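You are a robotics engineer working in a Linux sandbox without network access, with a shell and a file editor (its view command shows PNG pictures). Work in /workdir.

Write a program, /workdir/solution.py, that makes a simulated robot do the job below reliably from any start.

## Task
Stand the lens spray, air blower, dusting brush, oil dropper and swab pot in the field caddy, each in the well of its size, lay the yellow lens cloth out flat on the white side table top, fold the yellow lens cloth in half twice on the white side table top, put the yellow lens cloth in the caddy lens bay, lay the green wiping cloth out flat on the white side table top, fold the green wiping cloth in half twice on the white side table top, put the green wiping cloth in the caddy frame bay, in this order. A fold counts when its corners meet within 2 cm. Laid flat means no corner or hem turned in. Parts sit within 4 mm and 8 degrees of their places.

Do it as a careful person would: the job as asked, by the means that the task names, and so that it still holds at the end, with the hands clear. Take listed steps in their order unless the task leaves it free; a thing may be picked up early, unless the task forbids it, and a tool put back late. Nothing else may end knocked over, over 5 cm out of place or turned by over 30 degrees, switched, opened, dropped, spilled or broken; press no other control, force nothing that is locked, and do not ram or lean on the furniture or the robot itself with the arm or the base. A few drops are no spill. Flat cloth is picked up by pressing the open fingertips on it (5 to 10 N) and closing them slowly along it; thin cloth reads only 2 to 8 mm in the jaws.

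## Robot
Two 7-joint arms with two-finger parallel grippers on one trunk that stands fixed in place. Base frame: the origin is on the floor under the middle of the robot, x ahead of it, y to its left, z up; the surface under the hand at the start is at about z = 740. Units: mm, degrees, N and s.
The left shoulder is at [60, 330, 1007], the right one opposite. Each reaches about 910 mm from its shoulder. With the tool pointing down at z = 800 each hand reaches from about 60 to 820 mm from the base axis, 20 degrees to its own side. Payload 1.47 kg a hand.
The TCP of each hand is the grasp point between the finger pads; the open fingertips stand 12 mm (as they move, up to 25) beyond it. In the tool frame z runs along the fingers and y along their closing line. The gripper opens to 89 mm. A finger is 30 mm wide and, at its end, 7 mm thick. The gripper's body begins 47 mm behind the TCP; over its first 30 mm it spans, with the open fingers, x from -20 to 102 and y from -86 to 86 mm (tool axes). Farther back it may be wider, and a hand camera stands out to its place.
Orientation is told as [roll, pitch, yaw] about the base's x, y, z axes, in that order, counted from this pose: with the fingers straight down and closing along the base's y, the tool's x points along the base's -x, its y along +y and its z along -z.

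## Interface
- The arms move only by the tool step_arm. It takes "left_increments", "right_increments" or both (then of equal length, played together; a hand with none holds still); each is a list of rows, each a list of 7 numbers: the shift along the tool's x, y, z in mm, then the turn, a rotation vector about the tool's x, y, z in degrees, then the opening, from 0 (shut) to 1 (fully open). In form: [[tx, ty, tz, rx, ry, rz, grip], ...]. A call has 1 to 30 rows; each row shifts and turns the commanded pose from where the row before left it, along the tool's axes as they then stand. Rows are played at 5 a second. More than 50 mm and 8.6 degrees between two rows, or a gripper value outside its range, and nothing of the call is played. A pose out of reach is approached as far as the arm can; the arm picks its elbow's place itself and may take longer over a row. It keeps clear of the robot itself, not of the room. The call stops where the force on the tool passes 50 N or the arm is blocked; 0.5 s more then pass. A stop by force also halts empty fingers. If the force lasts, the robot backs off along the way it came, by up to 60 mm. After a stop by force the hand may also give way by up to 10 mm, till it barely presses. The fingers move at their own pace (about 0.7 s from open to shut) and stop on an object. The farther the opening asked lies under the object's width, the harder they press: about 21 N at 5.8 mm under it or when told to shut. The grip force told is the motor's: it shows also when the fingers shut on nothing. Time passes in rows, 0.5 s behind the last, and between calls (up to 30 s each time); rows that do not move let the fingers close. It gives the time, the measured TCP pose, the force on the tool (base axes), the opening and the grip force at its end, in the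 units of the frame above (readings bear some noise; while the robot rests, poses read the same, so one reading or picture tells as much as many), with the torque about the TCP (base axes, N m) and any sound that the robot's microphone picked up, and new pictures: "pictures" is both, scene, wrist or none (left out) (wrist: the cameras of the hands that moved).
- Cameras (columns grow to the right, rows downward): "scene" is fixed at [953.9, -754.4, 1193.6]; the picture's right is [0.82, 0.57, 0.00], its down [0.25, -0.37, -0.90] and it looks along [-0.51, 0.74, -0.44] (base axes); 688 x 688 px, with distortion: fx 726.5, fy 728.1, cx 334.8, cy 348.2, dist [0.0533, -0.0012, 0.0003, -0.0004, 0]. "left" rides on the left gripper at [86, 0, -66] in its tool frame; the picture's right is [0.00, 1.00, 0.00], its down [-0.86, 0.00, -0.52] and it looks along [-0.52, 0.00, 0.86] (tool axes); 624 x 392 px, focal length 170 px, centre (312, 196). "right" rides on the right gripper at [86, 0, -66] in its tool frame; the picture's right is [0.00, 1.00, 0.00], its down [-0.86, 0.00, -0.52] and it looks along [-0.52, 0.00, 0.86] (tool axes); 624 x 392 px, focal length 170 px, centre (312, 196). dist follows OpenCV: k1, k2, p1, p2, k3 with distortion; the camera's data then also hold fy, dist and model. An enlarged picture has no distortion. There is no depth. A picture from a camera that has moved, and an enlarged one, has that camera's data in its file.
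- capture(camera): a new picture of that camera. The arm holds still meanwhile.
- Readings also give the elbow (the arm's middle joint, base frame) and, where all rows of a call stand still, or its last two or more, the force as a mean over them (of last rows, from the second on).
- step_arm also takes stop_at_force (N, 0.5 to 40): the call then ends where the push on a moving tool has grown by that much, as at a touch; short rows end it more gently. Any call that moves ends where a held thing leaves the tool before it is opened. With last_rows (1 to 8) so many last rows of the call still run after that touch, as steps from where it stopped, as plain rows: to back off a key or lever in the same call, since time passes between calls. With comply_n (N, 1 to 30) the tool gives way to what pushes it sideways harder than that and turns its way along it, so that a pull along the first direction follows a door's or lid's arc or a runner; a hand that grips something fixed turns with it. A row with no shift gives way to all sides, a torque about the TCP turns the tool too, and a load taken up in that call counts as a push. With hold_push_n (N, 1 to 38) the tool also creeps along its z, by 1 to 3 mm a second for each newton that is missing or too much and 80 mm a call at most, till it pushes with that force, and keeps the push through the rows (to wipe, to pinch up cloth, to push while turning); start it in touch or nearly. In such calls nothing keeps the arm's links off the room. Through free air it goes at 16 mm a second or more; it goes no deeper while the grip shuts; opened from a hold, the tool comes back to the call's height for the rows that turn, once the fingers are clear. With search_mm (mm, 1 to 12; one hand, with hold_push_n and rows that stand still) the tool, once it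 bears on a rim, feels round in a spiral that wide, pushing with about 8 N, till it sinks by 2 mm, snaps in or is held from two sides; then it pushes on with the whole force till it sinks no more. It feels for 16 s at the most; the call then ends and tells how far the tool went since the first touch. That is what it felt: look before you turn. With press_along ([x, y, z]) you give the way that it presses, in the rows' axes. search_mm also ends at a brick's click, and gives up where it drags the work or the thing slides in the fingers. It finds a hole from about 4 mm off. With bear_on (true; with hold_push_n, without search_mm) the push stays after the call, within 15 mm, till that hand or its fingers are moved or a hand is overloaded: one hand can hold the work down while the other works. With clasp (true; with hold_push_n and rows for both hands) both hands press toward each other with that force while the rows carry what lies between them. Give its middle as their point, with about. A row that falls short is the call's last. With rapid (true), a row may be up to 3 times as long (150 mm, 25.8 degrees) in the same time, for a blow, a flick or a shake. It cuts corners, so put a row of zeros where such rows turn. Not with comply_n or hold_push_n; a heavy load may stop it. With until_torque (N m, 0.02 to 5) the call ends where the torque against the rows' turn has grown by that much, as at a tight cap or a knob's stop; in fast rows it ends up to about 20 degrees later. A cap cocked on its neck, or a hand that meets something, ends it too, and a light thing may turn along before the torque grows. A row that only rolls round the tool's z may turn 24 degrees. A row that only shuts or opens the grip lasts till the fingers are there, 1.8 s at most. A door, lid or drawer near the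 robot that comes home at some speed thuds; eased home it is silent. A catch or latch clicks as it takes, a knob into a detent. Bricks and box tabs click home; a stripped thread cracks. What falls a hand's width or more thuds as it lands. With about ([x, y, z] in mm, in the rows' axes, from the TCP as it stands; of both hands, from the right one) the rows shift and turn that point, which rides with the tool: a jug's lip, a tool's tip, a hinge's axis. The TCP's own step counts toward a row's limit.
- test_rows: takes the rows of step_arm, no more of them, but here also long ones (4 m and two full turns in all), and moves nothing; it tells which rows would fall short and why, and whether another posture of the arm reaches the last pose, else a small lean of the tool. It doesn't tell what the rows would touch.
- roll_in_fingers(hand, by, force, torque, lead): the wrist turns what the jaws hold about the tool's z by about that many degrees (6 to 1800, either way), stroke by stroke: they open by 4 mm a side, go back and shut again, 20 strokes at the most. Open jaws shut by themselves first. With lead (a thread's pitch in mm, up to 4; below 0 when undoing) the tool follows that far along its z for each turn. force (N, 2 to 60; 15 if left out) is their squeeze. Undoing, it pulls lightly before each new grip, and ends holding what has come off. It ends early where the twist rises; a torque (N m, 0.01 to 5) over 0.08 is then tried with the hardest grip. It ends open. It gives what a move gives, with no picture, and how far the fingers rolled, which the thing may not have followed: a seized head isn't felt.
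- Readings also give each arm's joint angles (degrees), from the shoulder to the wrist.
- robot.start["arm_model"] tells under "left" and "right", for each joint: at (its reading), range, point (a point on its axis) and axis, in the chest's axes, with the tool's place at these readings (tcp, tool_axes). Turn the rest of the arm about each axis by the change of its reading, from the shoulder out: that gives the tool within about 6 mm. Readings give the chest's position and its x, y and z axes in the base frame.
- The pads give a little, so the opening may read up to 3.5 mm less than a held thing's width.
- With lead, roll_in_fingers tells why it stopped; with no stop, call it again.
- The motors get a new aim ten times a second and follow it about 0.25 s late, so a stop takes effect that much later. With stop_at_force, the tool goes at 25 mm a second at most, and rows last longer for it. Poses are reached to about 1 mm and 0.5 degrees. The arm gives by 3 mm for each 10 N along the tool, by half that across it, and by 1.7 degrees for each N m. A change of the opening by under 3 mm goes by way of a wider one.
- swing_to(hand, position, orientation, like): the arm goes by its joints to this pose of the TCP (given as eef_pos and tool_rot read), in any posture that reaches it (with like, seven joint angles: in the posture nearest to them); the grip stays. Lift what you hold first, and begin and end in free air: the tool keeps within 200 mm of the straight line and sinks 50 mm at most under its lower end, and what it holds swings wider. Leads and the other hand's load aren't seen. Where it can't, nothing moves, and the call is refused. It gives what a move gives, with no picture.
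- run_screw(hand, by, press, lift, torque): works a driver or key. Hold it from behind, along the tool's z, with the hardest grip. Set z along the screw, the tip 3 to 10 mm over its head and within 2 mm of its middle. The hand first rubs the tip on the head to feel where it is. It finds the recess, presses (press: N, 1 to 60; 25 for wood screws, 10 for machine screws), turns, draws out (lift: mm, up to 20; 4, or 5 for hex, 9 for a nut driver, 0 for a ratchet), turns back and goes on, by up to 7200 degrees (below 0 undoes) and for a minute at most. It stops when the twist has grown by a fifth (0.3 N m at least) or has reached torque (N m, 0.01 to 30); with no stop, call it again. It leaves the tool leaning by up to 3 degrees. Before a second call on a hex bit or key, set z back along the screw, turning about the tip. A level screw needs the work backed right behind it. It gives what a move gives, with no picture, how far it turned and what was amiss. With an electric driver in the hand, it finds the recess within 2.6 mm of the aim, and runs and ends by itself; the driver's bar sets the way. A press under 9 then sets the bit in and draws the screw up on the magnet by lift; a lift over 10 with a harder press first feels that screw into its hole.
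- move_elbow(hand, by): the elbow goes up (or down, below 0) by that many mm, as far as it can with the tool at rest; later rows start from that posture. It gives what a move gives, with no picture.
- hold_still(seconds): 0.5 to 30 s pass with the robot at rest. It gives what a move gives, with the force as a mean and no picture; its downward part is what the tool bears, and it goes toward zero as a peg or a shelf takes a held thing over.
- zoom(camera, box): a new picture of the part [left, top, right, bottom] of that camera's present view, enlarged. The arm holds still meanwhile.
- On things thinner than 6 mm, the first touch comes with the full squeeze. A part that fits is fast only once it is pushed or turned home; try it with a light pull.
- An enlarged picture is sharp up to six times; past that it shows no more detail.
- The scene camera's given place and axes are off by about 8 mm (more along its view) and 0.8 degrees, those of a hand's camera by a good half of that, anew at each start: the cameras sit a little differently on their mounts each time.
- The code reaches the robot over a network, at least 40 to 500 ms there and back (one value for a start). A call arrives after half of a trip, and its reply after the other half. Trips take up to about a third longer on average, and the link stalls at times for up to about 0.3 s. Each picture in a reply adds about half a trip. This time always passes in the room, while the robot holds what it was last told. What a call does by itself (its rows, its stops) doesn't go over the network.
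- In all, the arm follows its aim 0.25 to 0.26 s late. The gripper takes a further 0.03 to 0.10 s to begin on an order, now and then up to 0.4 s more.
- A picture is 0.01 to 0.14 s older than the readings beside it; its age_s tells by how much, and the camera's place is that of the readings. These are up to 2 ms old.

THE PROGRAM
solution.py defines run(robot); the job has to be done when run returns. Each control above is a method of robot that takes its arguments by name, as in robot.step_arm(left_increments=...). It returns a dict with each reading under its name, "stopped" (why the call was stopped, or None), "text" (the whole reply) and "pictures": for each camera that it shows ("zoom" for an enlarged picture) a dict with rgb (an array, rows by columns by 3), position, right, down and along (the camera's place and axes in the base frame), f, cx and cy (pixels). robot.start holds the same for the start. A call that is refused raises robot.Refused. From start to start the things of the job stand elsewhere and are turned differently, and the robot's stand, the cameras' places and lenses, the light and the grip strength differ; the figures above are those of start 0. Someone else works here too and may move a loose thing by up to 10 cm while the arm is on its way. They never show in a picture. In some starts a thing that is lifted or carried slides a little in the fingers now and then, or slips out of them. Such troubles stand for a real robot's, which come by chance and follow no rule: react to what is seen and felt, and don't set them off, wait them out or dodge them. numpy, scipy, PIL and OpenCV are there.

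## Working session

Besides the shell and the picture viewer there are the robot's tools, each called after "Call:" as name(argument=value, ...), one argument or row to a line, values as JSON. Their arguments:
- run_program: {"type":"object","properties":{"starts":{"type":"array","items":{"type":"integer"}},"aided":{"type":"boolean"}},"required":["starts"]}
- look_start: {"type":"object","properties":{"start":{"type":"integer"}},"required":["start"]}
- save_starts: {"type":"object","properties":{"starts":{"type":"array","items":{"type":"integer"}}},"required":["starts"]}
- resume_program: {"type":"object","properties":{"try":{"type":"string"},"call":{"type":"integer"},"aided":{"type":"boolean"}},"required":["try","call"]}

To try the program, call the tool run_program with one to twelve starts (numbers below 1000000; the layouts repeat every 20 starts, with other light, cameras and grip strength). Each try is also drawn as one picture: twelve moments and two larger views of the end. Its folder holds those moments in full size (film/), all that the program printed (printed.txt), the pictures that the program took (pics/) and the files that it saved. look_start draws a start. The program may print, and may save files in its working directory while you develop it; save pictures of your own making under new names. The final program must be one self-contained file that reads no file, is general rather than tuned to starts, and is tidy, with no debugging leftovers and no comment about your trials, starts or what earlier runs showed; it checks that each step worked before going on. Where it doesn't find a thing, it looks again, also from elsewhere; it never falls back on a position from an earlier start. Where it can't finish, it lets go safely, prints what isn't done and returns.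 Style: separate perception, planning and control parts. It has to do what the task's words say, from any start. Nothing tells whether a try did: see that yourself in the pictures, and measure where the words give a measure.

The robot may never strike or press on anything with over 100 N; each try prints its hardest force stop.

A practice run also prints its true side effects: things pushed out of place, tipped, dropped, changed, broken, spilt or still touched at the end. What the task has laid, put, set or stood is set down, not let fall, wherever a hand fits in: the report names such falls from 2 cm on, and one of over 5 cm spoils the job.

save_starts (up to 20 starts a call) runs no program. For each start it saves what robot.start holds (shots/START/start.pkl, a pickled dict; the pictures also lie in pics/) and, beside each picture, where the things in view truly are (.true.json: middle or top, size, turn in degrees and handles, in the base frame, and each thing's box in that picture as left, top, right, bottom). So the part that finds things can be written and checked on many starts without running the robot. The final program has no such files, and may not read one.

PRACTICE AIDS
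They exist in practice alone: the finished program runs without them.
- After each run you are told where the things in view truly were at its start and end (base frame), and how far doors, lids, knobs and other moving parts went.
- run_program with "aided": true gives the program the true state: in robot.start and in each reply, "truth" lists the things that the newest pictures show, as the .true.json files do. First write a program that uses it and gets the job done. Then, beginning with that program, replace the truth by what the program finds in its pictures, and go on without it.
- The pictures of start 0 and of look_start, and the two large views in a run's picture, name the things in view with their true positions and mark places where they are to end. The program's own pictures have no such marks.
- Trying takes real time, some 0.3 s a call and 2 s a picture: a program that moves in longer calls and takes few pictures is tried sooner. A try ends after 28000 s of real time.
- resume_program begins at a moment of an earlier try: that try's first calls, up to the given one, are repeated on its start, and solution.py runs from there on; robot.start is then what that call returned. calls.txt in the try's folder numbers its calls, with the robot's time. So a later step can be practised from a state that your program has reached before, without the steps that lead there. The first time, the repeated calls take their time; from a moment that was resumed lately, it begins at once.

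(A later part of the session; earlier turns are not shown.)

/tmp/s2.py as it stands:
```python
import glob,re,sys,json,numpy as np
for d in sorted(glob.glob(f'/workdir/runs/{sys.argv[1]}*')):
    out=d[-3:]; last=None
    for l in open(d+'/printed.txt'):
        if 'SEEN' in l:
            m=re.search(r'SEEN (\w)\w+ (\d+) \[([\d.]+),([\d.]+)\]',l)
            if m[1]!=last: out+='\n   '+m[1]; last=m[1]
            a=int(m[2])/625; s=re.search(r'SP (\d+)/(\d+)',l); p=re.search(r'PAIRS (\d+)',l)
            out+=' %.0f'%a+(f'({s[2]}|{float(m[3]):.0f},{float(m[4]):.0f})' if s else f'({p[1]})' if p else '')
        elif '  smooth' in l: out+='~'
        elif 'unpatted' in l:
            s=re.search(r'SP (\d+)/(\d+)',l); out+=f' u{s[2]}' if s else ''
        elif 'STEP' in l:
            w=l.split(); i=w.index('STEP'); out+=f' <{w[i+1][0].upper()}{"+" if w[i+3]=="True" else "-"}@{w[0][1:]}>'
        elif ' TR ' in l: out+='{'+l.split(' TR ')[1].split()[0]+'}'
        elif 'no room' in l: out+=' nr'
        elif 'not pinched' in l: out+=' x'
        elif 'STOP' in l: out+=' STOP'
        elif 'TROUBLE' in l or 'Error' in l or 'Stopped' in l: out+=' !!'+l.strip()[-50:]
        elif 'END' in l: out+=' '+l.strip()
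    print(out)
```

```bash
cd /workdir; python3 /tmp/s2.py 084; grep -n "leant on\|STOP" runs/084*/printed.txt | grep -v "left the tool" | cut -c1-190
cat > /tmp/q9.py <<'E'
import glob,re,sys,json,numpy as np
M=lambda s:[np.array(json.loads(x)) for x in re.findall(r'\[\[.*?\]\]',s)]
sp=lambda Q:max(np.linalg.norm(a-b) for a in Q for b in Q)
f=lambda v:' '.join('%3d'%x for x in v)
for d in sorted(glob.glob(f'/workdir/runs/084*')):
    L=open(d+'/printed.txt').read().split('\n')
    for i,l in enumerate(L):
        seg=L[:i][::-1]; g=lambda k,n=0:[x for x in seg if k in x][n]
        if 'STEP quarter' in l:
            B=M(g('SEEN',2))[-1]; m=B.mean(0); o=np.lexsort((B[:,1]<m[1],B[:,0]>m[0]))
        if ' TR P' in l:
            a,b=M(l)[:2]; print(f"\n{d[-3:]} {g('SEEN').split()[4][0]} T{sp(a):3.0f} [{f((a-a.mean(0))[o,0])}] B{sp(b):3.0f} [{f((b-b.mean(0))[o,0])}]",end='')
        if ' SK ' in l:
            a,b=M(l)[:2]; print(f" | {l.split()[4][:3]}N {f((b-a)[o,0])} >{sp(b):3.0f}",end='')
E
python3 /tmp/q9.py
```

```text
260
   y 27 38 53 70 97~~ 98 50(10) <H+@168> 26(17|127,131) <Q+@187>{G56} u15 26(15|127,131) <E+@200> 26(15|127,130) <P+@215>{P46} 25(8|128,132) <S+@223> 25(8|128,132) <S+@230>
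   g 27 65 101 52(5) <H+@283> 26(9|130,130) <Q+@302>{G56} u7 26(8|129,130) <E+@315> 27(14|131,133) <P+@328>{P46} 27(11|131,133) <S+@335> 27(11|130,132) <S+@342>
   y 26(8|127,132) 70 82 98~ 99 51(6) <H+@405> 25(22|129,131) <Q+@419>{G56} u12 25(15|128,129) <E+@432> 30(39|134,158) <P-@445>{P46} 30(41|134,158) <S+@452> 30(33|133,157) <S+@459> [459 t1099 r1843] END
261
   y 26 42 49 42 90 94~~ 98 50(32) <H+@170> 26(17|126,137) <Q+@184>{G56} u17 25(20|127,140) <E+@197> 28(32|134,143) <P+@210>{P46} 28(28|134,142) <S+@217> 27(26|131,137) <S+@224>
   g 26 49 76 89 42 51 47 48 44 50 !!UBLE the green wiping cloth could not be laid flat 50 66 97~~ 98 51(31) <H+@415> 26(26|130,132) <Q+@434>{G56} u26 26(27|128,132) <E+@447> 27(34|133,134) <P+@460>{P46} 27(23|132,134) <S+@467> 27(24|133,136) <S+@474> [474 t1120 r2069] END
262
   y 27 46 49 95~~ 96~ 96 51(12) <H+@151> 26(18|130,135) <Q+@165>{G56} u16 26(16|129,134) <E+@178> 27(13|136,137) <P+@191>{P46} 27(12|133,139) <S+@198> 27(12|132,138) <S+@205>
   g 27 58 78 100 51(8) <H+@261> 26(17|128,132) <Q+@280>{G56} u19 26(16|132,133) <E+@293> 27(13|131,137) <P+@306>{P46} 27(13|130,138) <S+@313> 27(11|131,138) <S+@320>
   y 27(10|132,137) 45 94~~ 94~~ 96 97~~ 98 49(20) <H+@407> 25(29|128,129) <Q+@421>{G56} u27 25(20|128,130) <E+@434> 28(40|134,144) <P+@447>{P46} 28(27|134,138) <S+@454> 28(27|134,139) <S+@461> [461 t1148 r1914] END
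264
   y 27 44 62 92~ 95~~ STOP 98 51(7) <H+@177> 27(34|139,140) <Q+@198>{G56} u23 26(22|132,136) <E+@211> 27(26|133,136) <P+@224>{P46} 27(18|133,140) <S+@231> 27(18|134,140) <S+@238>
   g 27 62 97~ 99 52(11) <H+@313> 27(12|130,133) <Q+@328>{G56} u10 26(9|129,132) <E+@341> 28(15|133,136) <P+@354>{P46} 28(15|133,134) <S+@361> 28(15|133,134) <S+@368>
   y 27(18|135,139) 32(49) 39 74 90 97~ 98 49(16) <H+@485> 27(28|130,138) <Q+@499>{G56} u24 27(23|129,138) <E+@512> 27(32|134,136) <P+@525>{P46} 27(23|132,137) <S+@532> 27(23|133,137) <S+@539> [539 t1256 r2232] END
265
   y 26 45 48 97~~ 97 50(27) <H+@147> 27(21|131,138) <Q+@161>{G56} u20 27(20|132,137) <E+@176> 27(28|133,141) <P+@189>{P46} 27(20|133,140) <S+@196> 27(20|136,139) <S+@203>
   g 26 57 72 97~ 99~ 98 51(11) <H+@304> 26(26|130,136) <Q+@318>{G56} u21 26(18|126,140) <E+@331> 29(27|133,142) <P+@344>{P46} 28(19|136,136) <S+@351> 28(18|134,138) <S+@358>
   y 28(19|134,142) 20(35) 35(54) 36 37 40 47 44 48 91~~ 77 !!OUBLE the yellow lens cloth could not be laid flat [542 t1123 r2113] END
266
   y 26 44 50 92~~ 94~~~ 97 99~ 99 51(9) <H+@195> 24(17|126,127) <Q+@209>{G56} u14 24(14|125,126) <E+@222> 23 <P-@244>{P46} 22 !!7] TROUBLE the yellow lens cloth lies out of reach 23 37 54 95~ 96 50(27) <H-@332> 51(27) 50 46 67 95~ 95~ 95 94~~ 96 50(12) <H+@472> 26(55|130,135) <Q+@487>{G56} u60 26(61|130,131) <E+@501> 28(80|135,145) <P+@515>{P46} [515 t1156 r2128] END
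267
   y 27 33 41 73 92~ 94~~ 93 96~ 98~ 97 99~ 100 51(14) <H+@216> 27(22|132,136) <Q+@230>{G56} u17 26(13|131,134) <E+@244> 27(27|133,136) <P+@257>{P46} 27(22|133,136) <S+@264> 26(15|130,135) <S+@271>
   g 26 57 80 100~ 101 52(5) <H+@339> 27(13|130,135) <Q+@353>{G56} u11 27(11|129,134) <E+@366> 26(25|131,134) <P+@379>{P46} 26(18|132,133) <S+@386> 26(12|132,133) <S+@393>
   y 26(14|132,134) 41 93~ 95~~~ 95 95~~~ 98 52(9) <H+@498> 27 <Q+@512>{G56} [512 t1188 r1972] END
269
   y 26 37 31 34 37 38 47 61 93~ 96 49(8) <H+@265> 25(20|127,130) <Q+@284>{G56} u16 25(13|126,130) <E+@297> 26(17|128,132) <P+@310>{P46} 26(13|129,131) <S+@317> 26(13|129,131) <S+@324>
   g 26 48 75 68 76 99~ 99 52(15) <H+@437> 26(21|132,133) <Q+@456>{G56} u16 26(14|129,132) <E+@469> 27(21|134,134) <P+@482>{P46} 27(16|134,135) <S+@489> 27(16|133,135) <S+@496> [496 t1308 r2328] END
270
   y 26 42 STOP 40 97~~ 98~~ 98 92~~ 95~~~ 95 92~~ 95~~ 95 97~~ 98~~ 98 96~~ 97~~ 97 95~ 94~ 94 97~~ 99~ 99 !!OUBLE the yellow lens cloth could not be laid flat 99 98~ 100 51(13) <H+@523> 25(18|129,131) <Q+@542>{G56} u21 26(19|128,131) <E+@557> 27(21|132,134) <P+@570>{P46} 27(21|134,136) <S+@577> 27(21|133,135) <S+@584> [584 t1091 r1727] END
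273
   y 26 44 45 STOP 38 44 77 98 51(10) <H+@215> 26(21|128,132) <Q+@230>{G56} u21 26(19|130,132) <E+@244> 27(29|133,143) <P+@257>{P46} 27(28|133,143) <S+@264> 26(23|132,143) <S+@271>
   g 27 58 70 96~ 95~~ 95 101 52(5) <H+@375> 27(18|129,134) <Q+@390>{G56} u12 26(12|129,130) <E+@403> 27(22|132,137) <P+@416>{P46} 27(17|132,136) <S+@423> 27(17|132,136) <S+@430> [430 t916 r1650] END
275
   y 27 41 42 79 94~ 98 50(18) <H+@191> 26(12|130,132) <Q+@207>{G56} u19 26(13|130,133) <E+@221> 27(31|136,146) <P+@234>{P46} 27(31|135,146) <S+@241> 27(33|134,148) <S+@248>
   g 27 56 STOP 56 85 99~ 100 52(14) <H+@355> 28(28|132,140) <Q+@369>{G56} u24 27(25|129,140) <E+@382> 27(28|132,134) <P+@395>{P46} 27(24|132,134) <S+@402> 27(24|132,133) <S+@409>
   y 28(33|136,148) 31(29) 42 STOP 42 44 47 47 70 STOP 35 x 34 !!OUBLE the yellow lens cloth could not be laid flat [592 t1346 r2380] END
278 STOP
   y 26 46 49 98~~ 98 50(10) <H+@207> 26(20|131,134) <Q+@221>{G56} u15 26(15|126,135) <E+@234> 27(14|136,136) <P+@247>{P46} 26(10|132,137) <S+@254> 26(10|132,137) <S+@261>
   g 26 74 98~~ 101 52(4) <H+@324> 28(25|135,140) <Q+@338>{G56} u18 27(19|132,135) <E+@351> 27(18|132,137) <P+@364>{P46} 27(13|131,138) <S+@371> 28(16|134,140) <S+@378>
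   y 27(10|133,136) 45(7) 59 95~ 96~ 96 96~ 96 51(4) <H+@471> 25(22|126,132) <Q+@485>{G56} u25 25(16|126,132) <E+@498> 26(26|133,135) <P+@511>{P46} 26(24|133,136) <S+@518> 26(19|131,135) <S+@525> [525 t1373 r2335] END

260 y T 15 [ -7   7   0   0] B 15 [ -4   9  -2  -3] | 4.0N   0  -8   0   0 >  8 | 1.5N   0   0   0   0 >  8
260 g T  8 [ -4   1   0   3] B 14 [ -6   8  -2   0] | 1.5N  -1  -4   0   0 > 11 | 4.0N  -3  -8  -1   0 > 11
260 y T 15 [ -2   2  -4   3] B 39 [  2  16 -20   2] | 1.5N   0   1   0   0 > 41 | 4.0N  -2  -7   0   0 > 33
261 y T 20 [  4   4 -12   4] B 32 [ 10  16 -15 -12] | 1.5N   0  -4   0   0 > 28 | 4.0N  -1 -10  -1   0 > 26
261 g T 27 [ -7  13  -2  -3] B 34 [ -1  18  -6  -9] | 2.5N -13 -14  -2  -1 > 23 | 8.0N  -7  -7  -3   0 > 24
262 y T 16 [  2   3  -8   3] B 13 [  2   2  -4  -1] | 4.0N -10 -11  -1  -1 > 12 | 1.5N   0   0   0   0 > 12
262 g T 16 [  0   2  -8   4] B 13 [  5   2  -4  -3] | 1.5N   0  -4   0   0 > 13 | 4.0N  -5  -8  -1  -1 > 11
262 y T 20 [ -3   9  -1  -3] B 40 [  2  15   0 -16] | 4.0N  -1 -13  -1   0 > 27 | 1.5N   0   0   0   0 > 27
264 y T 22 [-12   8   1   3] B 26 [ -6  13   1  -9] | 4.0N  -5 -11   0  -1 > 18 | 1.5N   0   0   0   0 > 18
264 g T  9 [  0  -1  -2   5] B 15 [  7   5  -8  -4] | 4.0N  -1  -8  -1   0 > 15 | 1.5N   0   0   0   0 > 15
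264 y T 23 [ -7   6  -4   5] B 32 [-11  12  -4   3] | 4.0N  -2 -13  -1  -1 > 23 | 1.5N   0   0   0   0 > 23
265 y T 20 [ -7   8  -8   7] B 28 [ -9  17  -8   1] | 2.5N   0  -9   0   0 > 20 | 8.0N  -9 -11  -1  -1 > 20
265 g T 18 [  4   2 -10   4] B 27 [  6  12  -8 -10] | 4.0N  -6 -10  -1  -1 > 19 | 1.5N  -4  -3   0   0 > 18
266 y T 14 [ -4   8  -2  -2] B167 [ 28 -44  28 -12]
266 y T 61 [ -8  31 -11 -12] B 80 [  0  38  -9 -28]
267 y T 13 [  0   2  -7   5] B 27 [  6  11  -5 -13] | 1.5N  -1  -4   0   0 > 22 | 4.0N -10  -9  -6  -1 > 15
267 g T 11 [ -7   3   1   1] B 25 [ -2  12   1 -11] | 1.5N  -4  -8   0   0 > 18 | 4.0N  -3 -12  -1   0 > 12
269 y T 13 [ -4   6  -1   0] B 17 [ -2   8  -3  -3] | 4.0N  -1 -11   0  -1 > 13 | 1.5N   0   0   0   0 > 13
269 g T 14 [ -4   8  -2   0] B 21 [ -2  12  -3  -6] | 4.0N  -4 -12  -1  -1 > 16 | 1.5N   0   0   0   0 > 16
270 y T 19 [  2   3  -4  -1] B 21 [  0  10  -5  -4] | 4.0N  -8  -9  -2   0 > 21 | 1.5N   0   0   0   0 > 21
273 y T 19 [  0  11  -6  -5] B 29 [  0  13 -10  -4] | 1.5N   0   0   0   0 > 28 | 4.0N  -2  -9   0   0 > 23
273 g T 12 [ -4   7  -3   0] B 22 [  5   4   2 -11] | 1.5N  -3  -6   0   0 > 17 | 4.0N  -2  -6  -2  -1 > 17
275 y T 13 [ -3   0   1   1] B 31 [ -5  10   5  -9] | 1.5N   0  -2   0   0 > 31 | 4.0N  -1  -8  -1   0 > 33
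275 g T 25 [-10   4   1   3] B 28 [ -4   9   1  -6] | 1.5N  -1  -3   0   0 > 24 | 4.0N  -1  -6  -1  -1 > 24
278 y T 15 [  1   2  -9   5] B 14 [  3   4  -5  -1] | 4.0N  -8 -10  -1  -1 > 10 | 1.5N   0   0   0   0 > 10
278 g T 19 [ -7   3   0   4] B 18 [ -4  11   0  -5] | 1.5N  -1  -7  -1   0 > 13 | 4.0N  -8 -11  -5   0 > 16
278 y T 16 [  3   5  -9   1] B 26 [  3  10 -14   0] | 1.5N  -1  -3  -1   0 > 24 | 4.0N  -7 -11  -2   0 > 19
```

```bash
cd /workdir; grep -v '^ *$' runs/084_start266/printed.txt | cut -c1-200 | grep -B9 -A12 "out of reach$" | head -40; grep -n "STOP" runs/084_start278/printed.txt | cut -c1-200; cat > /tmp/q10.py <<'E'
import glob,re,sys,json,numpy as np
M=lambda s:[np.array(json.loads(x)) for x in re.findall(r'\[\[.*?\]\]',s)]
sp=lambda Q:max(np.linalg.norm(a-b) for a in Q for b in Q)
T=[];Bb=[];S=[]
for d in sorted(glob.glob(f'/workdir/runs/084*')):
    L=open(d+'/printed.txt').read().split('\n'); n=0
    for i,l in enumerate(L):
        seg=L[:i][::-1]; g=lambda k,n=0:[x for x in seg if k in x][n]
        if 'STEP quarter' in l:
            B=M(g('SEEN',2))[-1]; m=B.mean(0); o=np.lexsort((B[:,1]<m[1],B[:,0]>m[0]))
            k=[j for j,x in enumerate(seg) if 'pinched' in x][0]; ag=[x.split()[-1] for x in seg[:k][::-1] if 'again' in x]
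            if ag: print(d[-3:],re.findall(r'\((\d+\.\d+) ',seg[k]),ag,round(sp(M(g('SEEN'))[-1])))
        if ' TR P' in l: a,b=M(l)[:2]; n=0
        if ' SK ' in l:
            n+=1
            if n==2: c=M(l)[1]; T.append((a-a.mean(0))[o]); Bb.append((b-b.mean(0))[o]); S.append((c-c.mean(0))[o])
for n,X in (('T',T),('B',Bb),('S',S)): print(n,np.mean(X,0).round().tolist(),np.std(X,0).round().tolist())
for s in S:
    if sp(s)>19: print(round(sp(s)),s.round().astype(int).tolist())
E
python3 /tmp/q10.py
```

```text
[230 t520 r758]   release ((8.10 [435.8,-141.7,775.1]))
[235 t535 r789]   untwist [34.1,-49.3,19.6,159.2,8.0,61.8,44.5]
[241 t546 r819] SEEN yellow 14103 [95.0,180.0] [11.0,15.0,32.0,59.0] open 0.2 top 941.0 [[312,-142,808],[280,-184,840],[352,-163,745],[352,-67,745]] 
[242 t546 r820]   caddy [-2.5,-4.4] -1.16 0.12
[244 t553 r838] caddy [536.0,-130.6] 0.04 0.35
[244 t553 r838] STEP put_in_bay True False
[244 t553 r838] TR P46 carry yellow [[384.0,48.0,741.0],[394.0,54.0,745.0],[382.0,48.0,742.0],[384.0,48.0,741.0]] [[312.0,-142.0,808.0],[280.0,-184.0,840.0],[352.0,-163.0,745.0],[352.0,-67.0,745.0]] [
[245 t558 r850]   untwist [42.4,-51.8,11.6,161.0,1.2,63.8,49.7]
[254 t573 r886] SEEN yellow 13985 [99.8,174.1] [15.4,13.7,12.1,33.1] open 0.19 top 939.0 [[314,-147,805],[278,-190,842],[357,-155,745],[357,-62,747]] 
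[254 t573 r887] TROUBLE the yellow lens cloth lies out of reach
[264 t595 r932] SEEN yellow 14559 [128.6,167.0] [70.5,23.1,33.7,27.8] open 0.2 top 813.0 [[585,-87,762],[543,-147,753],[514,-74,745],[479,-76,752]] 
[264 t595 r932]   single left [585.3,-136.7]
[265 t598 r935]   untwist [25.3,-50.5,-14.9,154.4,-17.2,61.4,20.6]
[272 t613 r966]   pinched ((2.60 [550.5,-101.6,772.4]))
[274 t623 r1006]   release ((1.70 [568.1,43.3,768.6]))
[278 t630 r1018] SEEN yellow 23181 [125.8,307.8] [64.9,46.0,31.0,54.3] open 0.37 top 770.0 [[600,61,753],[445,152,745],[337,229,741],[485,124,740]] 
[278 t630 r1018]   pair [461.0,200.5] [596.0,57.5] -3.39 best -3.39 h 43.35 (0 0)
[283 t641 r1043]   pinched ((8.40 [450.2,179.8,767.3]) (1.60 [518.8,63.7,767.3]))
[285 t647 r1066]   span 134.85 162.70 -30.58 away (2.10 1.60)
[290 t656 r1092]   release ((2.10 [576.4,205.1,772.2]) (1.60 [575.0,41.1,771.0]))
[296 t666 r1105] SEEN yellow 33493 [171.1,283.6] [38.1,13.9,73.0,4.2] open 0.53 top 762.0 [[527,-32,746],[530,143,742],[502,297,741],[401,71,752]] 
[296 t666 r1105]   pair [503.0,293.5] [401.0,70.5] 1.20 best 1.20 h -24.58 (0 0)
13:  [21] STOP: stopped in row 14 (right hand): the held thing left the tool; the commanded pose is now the measured one
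260 ['3.80', '8.30'] ['2.90'] 17
260 ['4.30', '8.20'] ['7.70'] 9
261 ['4.40', '8.60'] ['7.70'] 26
262 ['3.50', '8.40'] ['4.20'] 17
264 ['10.80', '9.40'] ['3.00'] 34
269 ['3.30', '8.60'] ['3.30'] 20
269 ['4.20', '8.10'] ['7.40'] 21
270 ['2.80', '8.50'] ['2.70'] 18
T [[-3.0, 2.0, 1.0], [5.0, 0.0, 3.0], [-4.0, 1.0, -1.0], [2.0, -2.0, -3.0]] [[5.0, 5.0, 1.0], [4.0, 5.0, 2.0], [4.0, 4.0, 1.0], [3.0, 3.0, 2.0]]
B [[-0.0, 2.0, 2.0], [11.0, 1.0, 3.0], [-5.0, -1.0, -1.0], [-6.0, -2.0, -4.0]] [[6.0, 5.0, 2.0], [4.0, 6.0, 2.0], [6.0, 5.0, 2.0], [5.0, 4.0, 2.0]]
S [[-1.0, 2.0, 1.0], [3.0, 2.0, 3.0], [-1.0, -1.0, -1.0], [-1.0, -2.0, -4.0]] [[6.0, 5.0, 1.0], [4.0, 5.0, 3.0], [6.0, 5.0, 2.0], [5.0, 4.0, 2.0]]
33 [[2, 5, 0], [12, -10, -2], [-18, 3, 4], [4, 3, -2]]
26 [[14, 0, 0], [7, -2, 0], [-12, 0, 1], [-8, 1, -2]]
24 [[-10, -6, -1], [9, 7, 4], [0, 9, -1], [1, -11, -3]]
27 [[5, -2, 0], [6, 8, 8], [2, 0, -3], [-13, -6, -6]]
23 [[-9, 14, 0], [4, -3, 2], [-1, -7, 0], [7, -3, -2]]
20 [[-11, 2, 2], [5, -7, 2], [-2, -3, -2], [8, 7, -2]]
21 [[-4, 13, 3], [6, -6, 4], [-3, -5, -2], [0, -3, -5]]
23 [[2, 4, 1], [8, 8, 2], [-8, 0, -1], [-2, -12, -2]]
33 [[-4, 11, 1], [3, 3, 3], [7, -20, -2], [-7, 5, -3]]
24 [[-3, 1, 4], [4, 10, 9], [4, -6, -4], [-4, -5, -8]]
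19 [[2, 2, 3], [3, 0, 7], [-11, 2, -3], [7, -4, -8]]
```

```bash
cd /workdir; for s in 265 275; do echo == $s; grep -v '^ *$' runs/084_start$s/printed.txt | cut -c1-170 | awk '/STEP stroke/{n++} n>=4' | grep -v "untwist\|SK\|> taken" | head -42; done
```

```text
== 265
[358 t760 r1291] STEP stroke True True
[361 t763 r1295] SEEN yellow 17427 [134.3,141.6] [15.0,13.4,10.1,4.7] open 0.27 top 767.0 [[345,-257,745],[356,-247,744],[356,-260,749],[339,-252,749]] SP 19/19
[361 t763 r1295]   single left [448.0,-107.5]
[368 t779 r1327]   pinched ((1.90 [421.6,-149.3,771.0]))
[374 t794 r1388]   release ((1.80 [567.6,-4.3,770.0]))
[388 t812 r1413] SEEN yellow 12749 [134.0,144.4] [7.8,27.0,32.9,36.0] open 0.21 top 780.0 [[478,131,741],[454,114,747],[539,145,754],[547,113,742]] PAIRS 35
[388 t812 r1414]   single left [455.4,113.6]
[395 t826 r1446]   pinched ((3.20 [502.4,89.7,768.5]))
[401 t842 r1519]   release ((3.30 [570.0,-3.3,771.3]))
[407 t851 r1531] SEEN yellow 22152 [118.1,222.0] [2.0,39.6,50.1,13.0] open 0.35 top 781.0 [[546,-23,748],[600,-27,743],[412,105,741],[459,92,742]] PAIRS 54
[407 t851 r1531]   pair [415.3,103.7] [598.3,-25.3] -0.25 best -0.25 h 54.82 (0 0)
[411 t861 r1549]   pinched ((2.10 [462.9,83.1,766.3]) (9.90 [563.4,10.1,767.5]))
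[413 t867 r1567]   span 124.21 145.30 -54.01 home (2.10 9.00)
[415 t873 r1584]   release ((2.10 [346.6,148.9,768.9]) (9.00 [345.3,2.8,770.2]))
[424 t886 r1597] SEEN yellow 22787 [123.5,213.7] [28.0,16.4,22.7,15.2] open 0.36 top 775.0 [[326,16,742],[342,-40,746],[328,148,741],[385,106,743]] 
[424 t886 r1597]   pair [429.3,164.9] [428.3,-31.1] -0.69 best -0.69 h -0.29 (0 0)
[431 t898 r1617]   pinched ((4.70 [425.1,122.0,766.5]) (2.40 [422.9,14.1,767.1]))
[433 t904 r1637]   span 107.92 130.84 1.17 away (1.90 2.40)
[437 t912 r1664]   release ((2.00 [574.8,143.1,771.5]) (2.40 [573.5,10.1,769.8]))
[445 t925 r1678] SEEN yellow 23348 [128.9,221.6] [28.6,12.8,18.5,49.1] open 0.37 top 770.0 [[471,12,746],[483,-37,750],[474,130,741],[530,171,743]] 
[445 t925 r1678]   pair [593.6,166.9] [571.6,-50.1] -2.39 best -0.51 h -5.79 (0 0)
[449 t935 r1696]   pinched ((7.90 [579.9,123.5,768.0]) (2.10 [570.4,-3.7,766.8]))
[451 t942 r1717]   span 127.55 141.80 4.27 away (2.50 2.10)
[455 t950 r1742]   release ((2.50 [575.1,148.4,770.8]) (2.10 [577.5,2.8,770.7]))
[464 t963 r1755] SEEN yellow 24987 [125.4,240.7] [29.6,15.4,30.7,32.0] open 0.4 top 770.0 [[473,-9,741],[500,-30,749],[483,120,741],[516,201,743]] 
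[464 t963 r1755]   single left [501.3,-30.3]
[468 t971 r1769]   pinched ((3.50 [527.6,15.3,766.6]))
[471 t981 r1802]   release ((2.70 [568.7,-1.9,768.3]))
[477 t989 r1811] SEEN yellow 29072 [143.0,256.2] [30.2,44.0,28.0,21.7] open 0.46 top 762.0 [[555,-41,741],[586,-29,743],[386,53,741],[397,128,742]] 
[477 t989 r1812]   pair [388.8,52.8] [584.8,-27.2] 0.04 best 0.04 h 67.80 (0 0)
[481 t1000 r1827]   pinched ((2.10 [437.8,46.0,766.0]) (3.00 [547.5,4.0,767.0]))
[483 t1006 r1847]   span 117.47 130.92 -69.05 home (2.10 2.70)
[484 t1010 r1861]   release ((2.10 [345.8,142.9,769.0]) (2.70 [345.9,7.1,769.6]))
[490 t1020 r1871] SEEN yellow 27795 [148.4,230.0] [36.4,42.6,14.0,10.4] open 0.44 top 766.0 [[298,-14,741],[331,-43,749],[335,180,741],[402,141,741]] 
[490 t1020 r1871]   pair [459.0,165.3] [399.0,-57.7] -1.03 best -1.03 h -15.06 (0 0)
[494 t1030 r1889]   pinched ((2.90 [449.3,118.5,767.7]) (3.60 [406.7,-6.4,766.6]))
[496 t1034 r1907]   span 131.97 145.00 18.83 away (2.50 3.20)
[500 t1043 r1943]   release ((2.50 [573.9,149.4,769.1]) (3.20 [576.5,2.6,769.3]))
[508 t1055 r1963] SEEN yellow 29761 [141.3,257.1] [34.1,30.8,27.3,63.9] open 0.47 top 763.0 [[471,-21,741],[505,-42,747],[456,177,741],[529,216,748]] 
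[508 t1055 r1964]   pair [456.9,174.2] [505.9,-42.8] 1.49 best 1.49 h 12.72 (0 0)
[512 t1064 r1984]   pinched ((2.00 [480.6,132.4,765.9]) (8.70 [510.0,7.2,766.8]))
[514 t1069 r2005]   span 128.61 143.30 -13.22 home (2.00 8.70)
== 275
[409 t931 r1541] STEP stroke True True
[412 t936 r1545] SEEN yellow 17197 [136.0,147.5] [23.8,12.4,17.5,17.1] open 0.26 top 766.0 [[294,-214,746],[280,-189,745],[293,-191,751],[283,-183,749]] SP 33/33
[412 t936 r1545]   single left [404.5,-74.3]
[421 t954 r1568]   pinched ((0.10 [369.2,-108.2,770.8]))
[425 t967 r1613]   again left 2.30
[431 t983 r1662]   release ((2.30 [569.9,46.7,769.8]))
[444 t1002 r1681] SEEN yellow 19345 [141.4,173.4] [3.4,17.9,29.5,60.7] open 0.3 top 767.0 [[423,100,741],[436,96,741],[494,101,750],[509,126,750]] PAIRS 29
[444 t1002 r1682]   single left [427.2,99.0]
[451 t1018 r1698]   pinched ((1.20 [477.4,83.0,766.4]))
[455 t1028 r1718]   again left 3.00
[460 t1044 r1768]   release ((2.40 [568.3,46.7,768.0]))
[466 t1053 r1778] SEEN yellow 26344 [117.4,256.4] [13.7,9.4,21.6,15.5] open 0.41 top 774.0 [[591,36,741],[566,50,741],[536,272,742],[470,224,758]] 
[466 t1053 r1778]   pair [533.8,269.5] [589.8,37.5] 0.47 best 0.47 h 13.57 (0 0)
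[471 t1065 r1797]   pinched ((7.30 [536.5,221.6,766.4]) (3.10 [570.7,79.7,768.0]))
  [472] STOP: stopped in row 4 (left hand): the held thing left the tool; the commanded pose is now the measured one
[474 t1074 r1819]   span 145.96 224.50 -13.55 away (0.00 3.10)
[477 t1088 r1856]   release ((2.90 [510.2,185.0,770.9]))
[486 t1102 r1872] SEEN yellow 25944 [119.4,250.3] [15.2,27.6,8.6,9.9] open 0.41 top 768.0 [[538,228,744],[526,184,741],[309,150,741],[361,89,757]] 
[486 t1102 r1872]   pair [312.6,147.7] [538.6,225.7] 1.54 best 1.54 h 109.04 (-10 0)
[490 t1115 r1895]   pinched ((2.80 [360.7,150.1,767.9]) (2.70 [506.1,195.5,766.7]))
[492 t1122 r1925]   span 152.32 154.61 -107.34 away (2.80 2.20)
[496 t1131 r1957]   release ((2.80 [522.0,203.4,770.8]) (2.20 [524.2,46.3,769.2]))
[506 t1146 r1981] SEEN yellow 27489 [122.4,256.7] [4.3,7.1,4.9,37.3] open 0.44 top 765.0 [[543,1,743],[506,30,744],[544,251,741],[469,209,765]] 
[506 t1146 r1982]   pair [459.6,244.0] [423.6,-3.0] 0.20 best 0.20 h -8.29 (0 0)
[512 t1160 r2015]   pinched ((2.50 [459.4,197.8,766.8]) (2.50 [440.8,44.2,766.3]))
[514 t1167 r2059]   span 154.72 178.60 6.90 home (2.50 2.50)
[515 t1172 r2090]   release ((2.50 [345.5,217.6,768.9]) (2.50 [342.6,36.7,773.2]))
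[521 t1182 r2113] SEEN yellow 29267 [124.3,248.6] [6.0,9.4,6.6,14.3] open 0.45 top 769.0 [[441,5,742],[416,25,743],[448,250,741],[348,221,758]] 
[521 t1182 r2113]   single left [447.0,246.9]
[528 t1195 r2134]   pinched ((1.60 [411.7,211.7,766.5]))
[533 t1209 r2166]   release ((1.60 [569.6,46.5,769.6]))
[544 t1226 r2177] SEEN yellow 29287 [184.5,243.4] [12.0,2.5,129.7,29.9] open 0.46 top 774.0 [[385,158,743],[473,277,749],[485,102,741],[613,91,767]] 
[544 t1226 r2178]   pair [387.8,161.3] [599.8,45.3] 0.81 best 0.81 h 61.31 (0 0)
[548 t1236 r2194]   pinched ((8.80 [434.7,147.0,766.8]) (4.70 [569.6,80.8,766.9]))
[550 t1242 r2212]   span 150.27 159.21 -63.86 home (2.40 2.00)
[551 t1247 r2223]   release ((1.90 [344.6,208.3,771.3]) (2.00 [345.4,49.0,772.9]))
[557 t1258 r2232] SEEN yellow 43692 [239.0,239.0] [26.3,67.1,35.3,9.1] open 0.67 top 768.0 [[321,243,746],[531,188,749],[429,28,741],[380,14,753]] 
[557 t1258 r2232]   pair [322.0,240.9] [536.0,208.9] -0.12 best -0.12 h 81.50 (0 0)
[562 t1271 r2246]   pinched ((1.90 [362.1,222.8,766.1]) (1.80 [500.6,199.5,765.9]))
[564 t1278 r2263]   span 140.45 169.70 -80.45 away (1.90 0.60)
  [565] STOP: stopped in row 4 (right hand): the held thing left the tool; the commanded pose is now the measured one
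[571 t1298 r2304]   release ((1.90 [570.2,45.4,771.2]))
```

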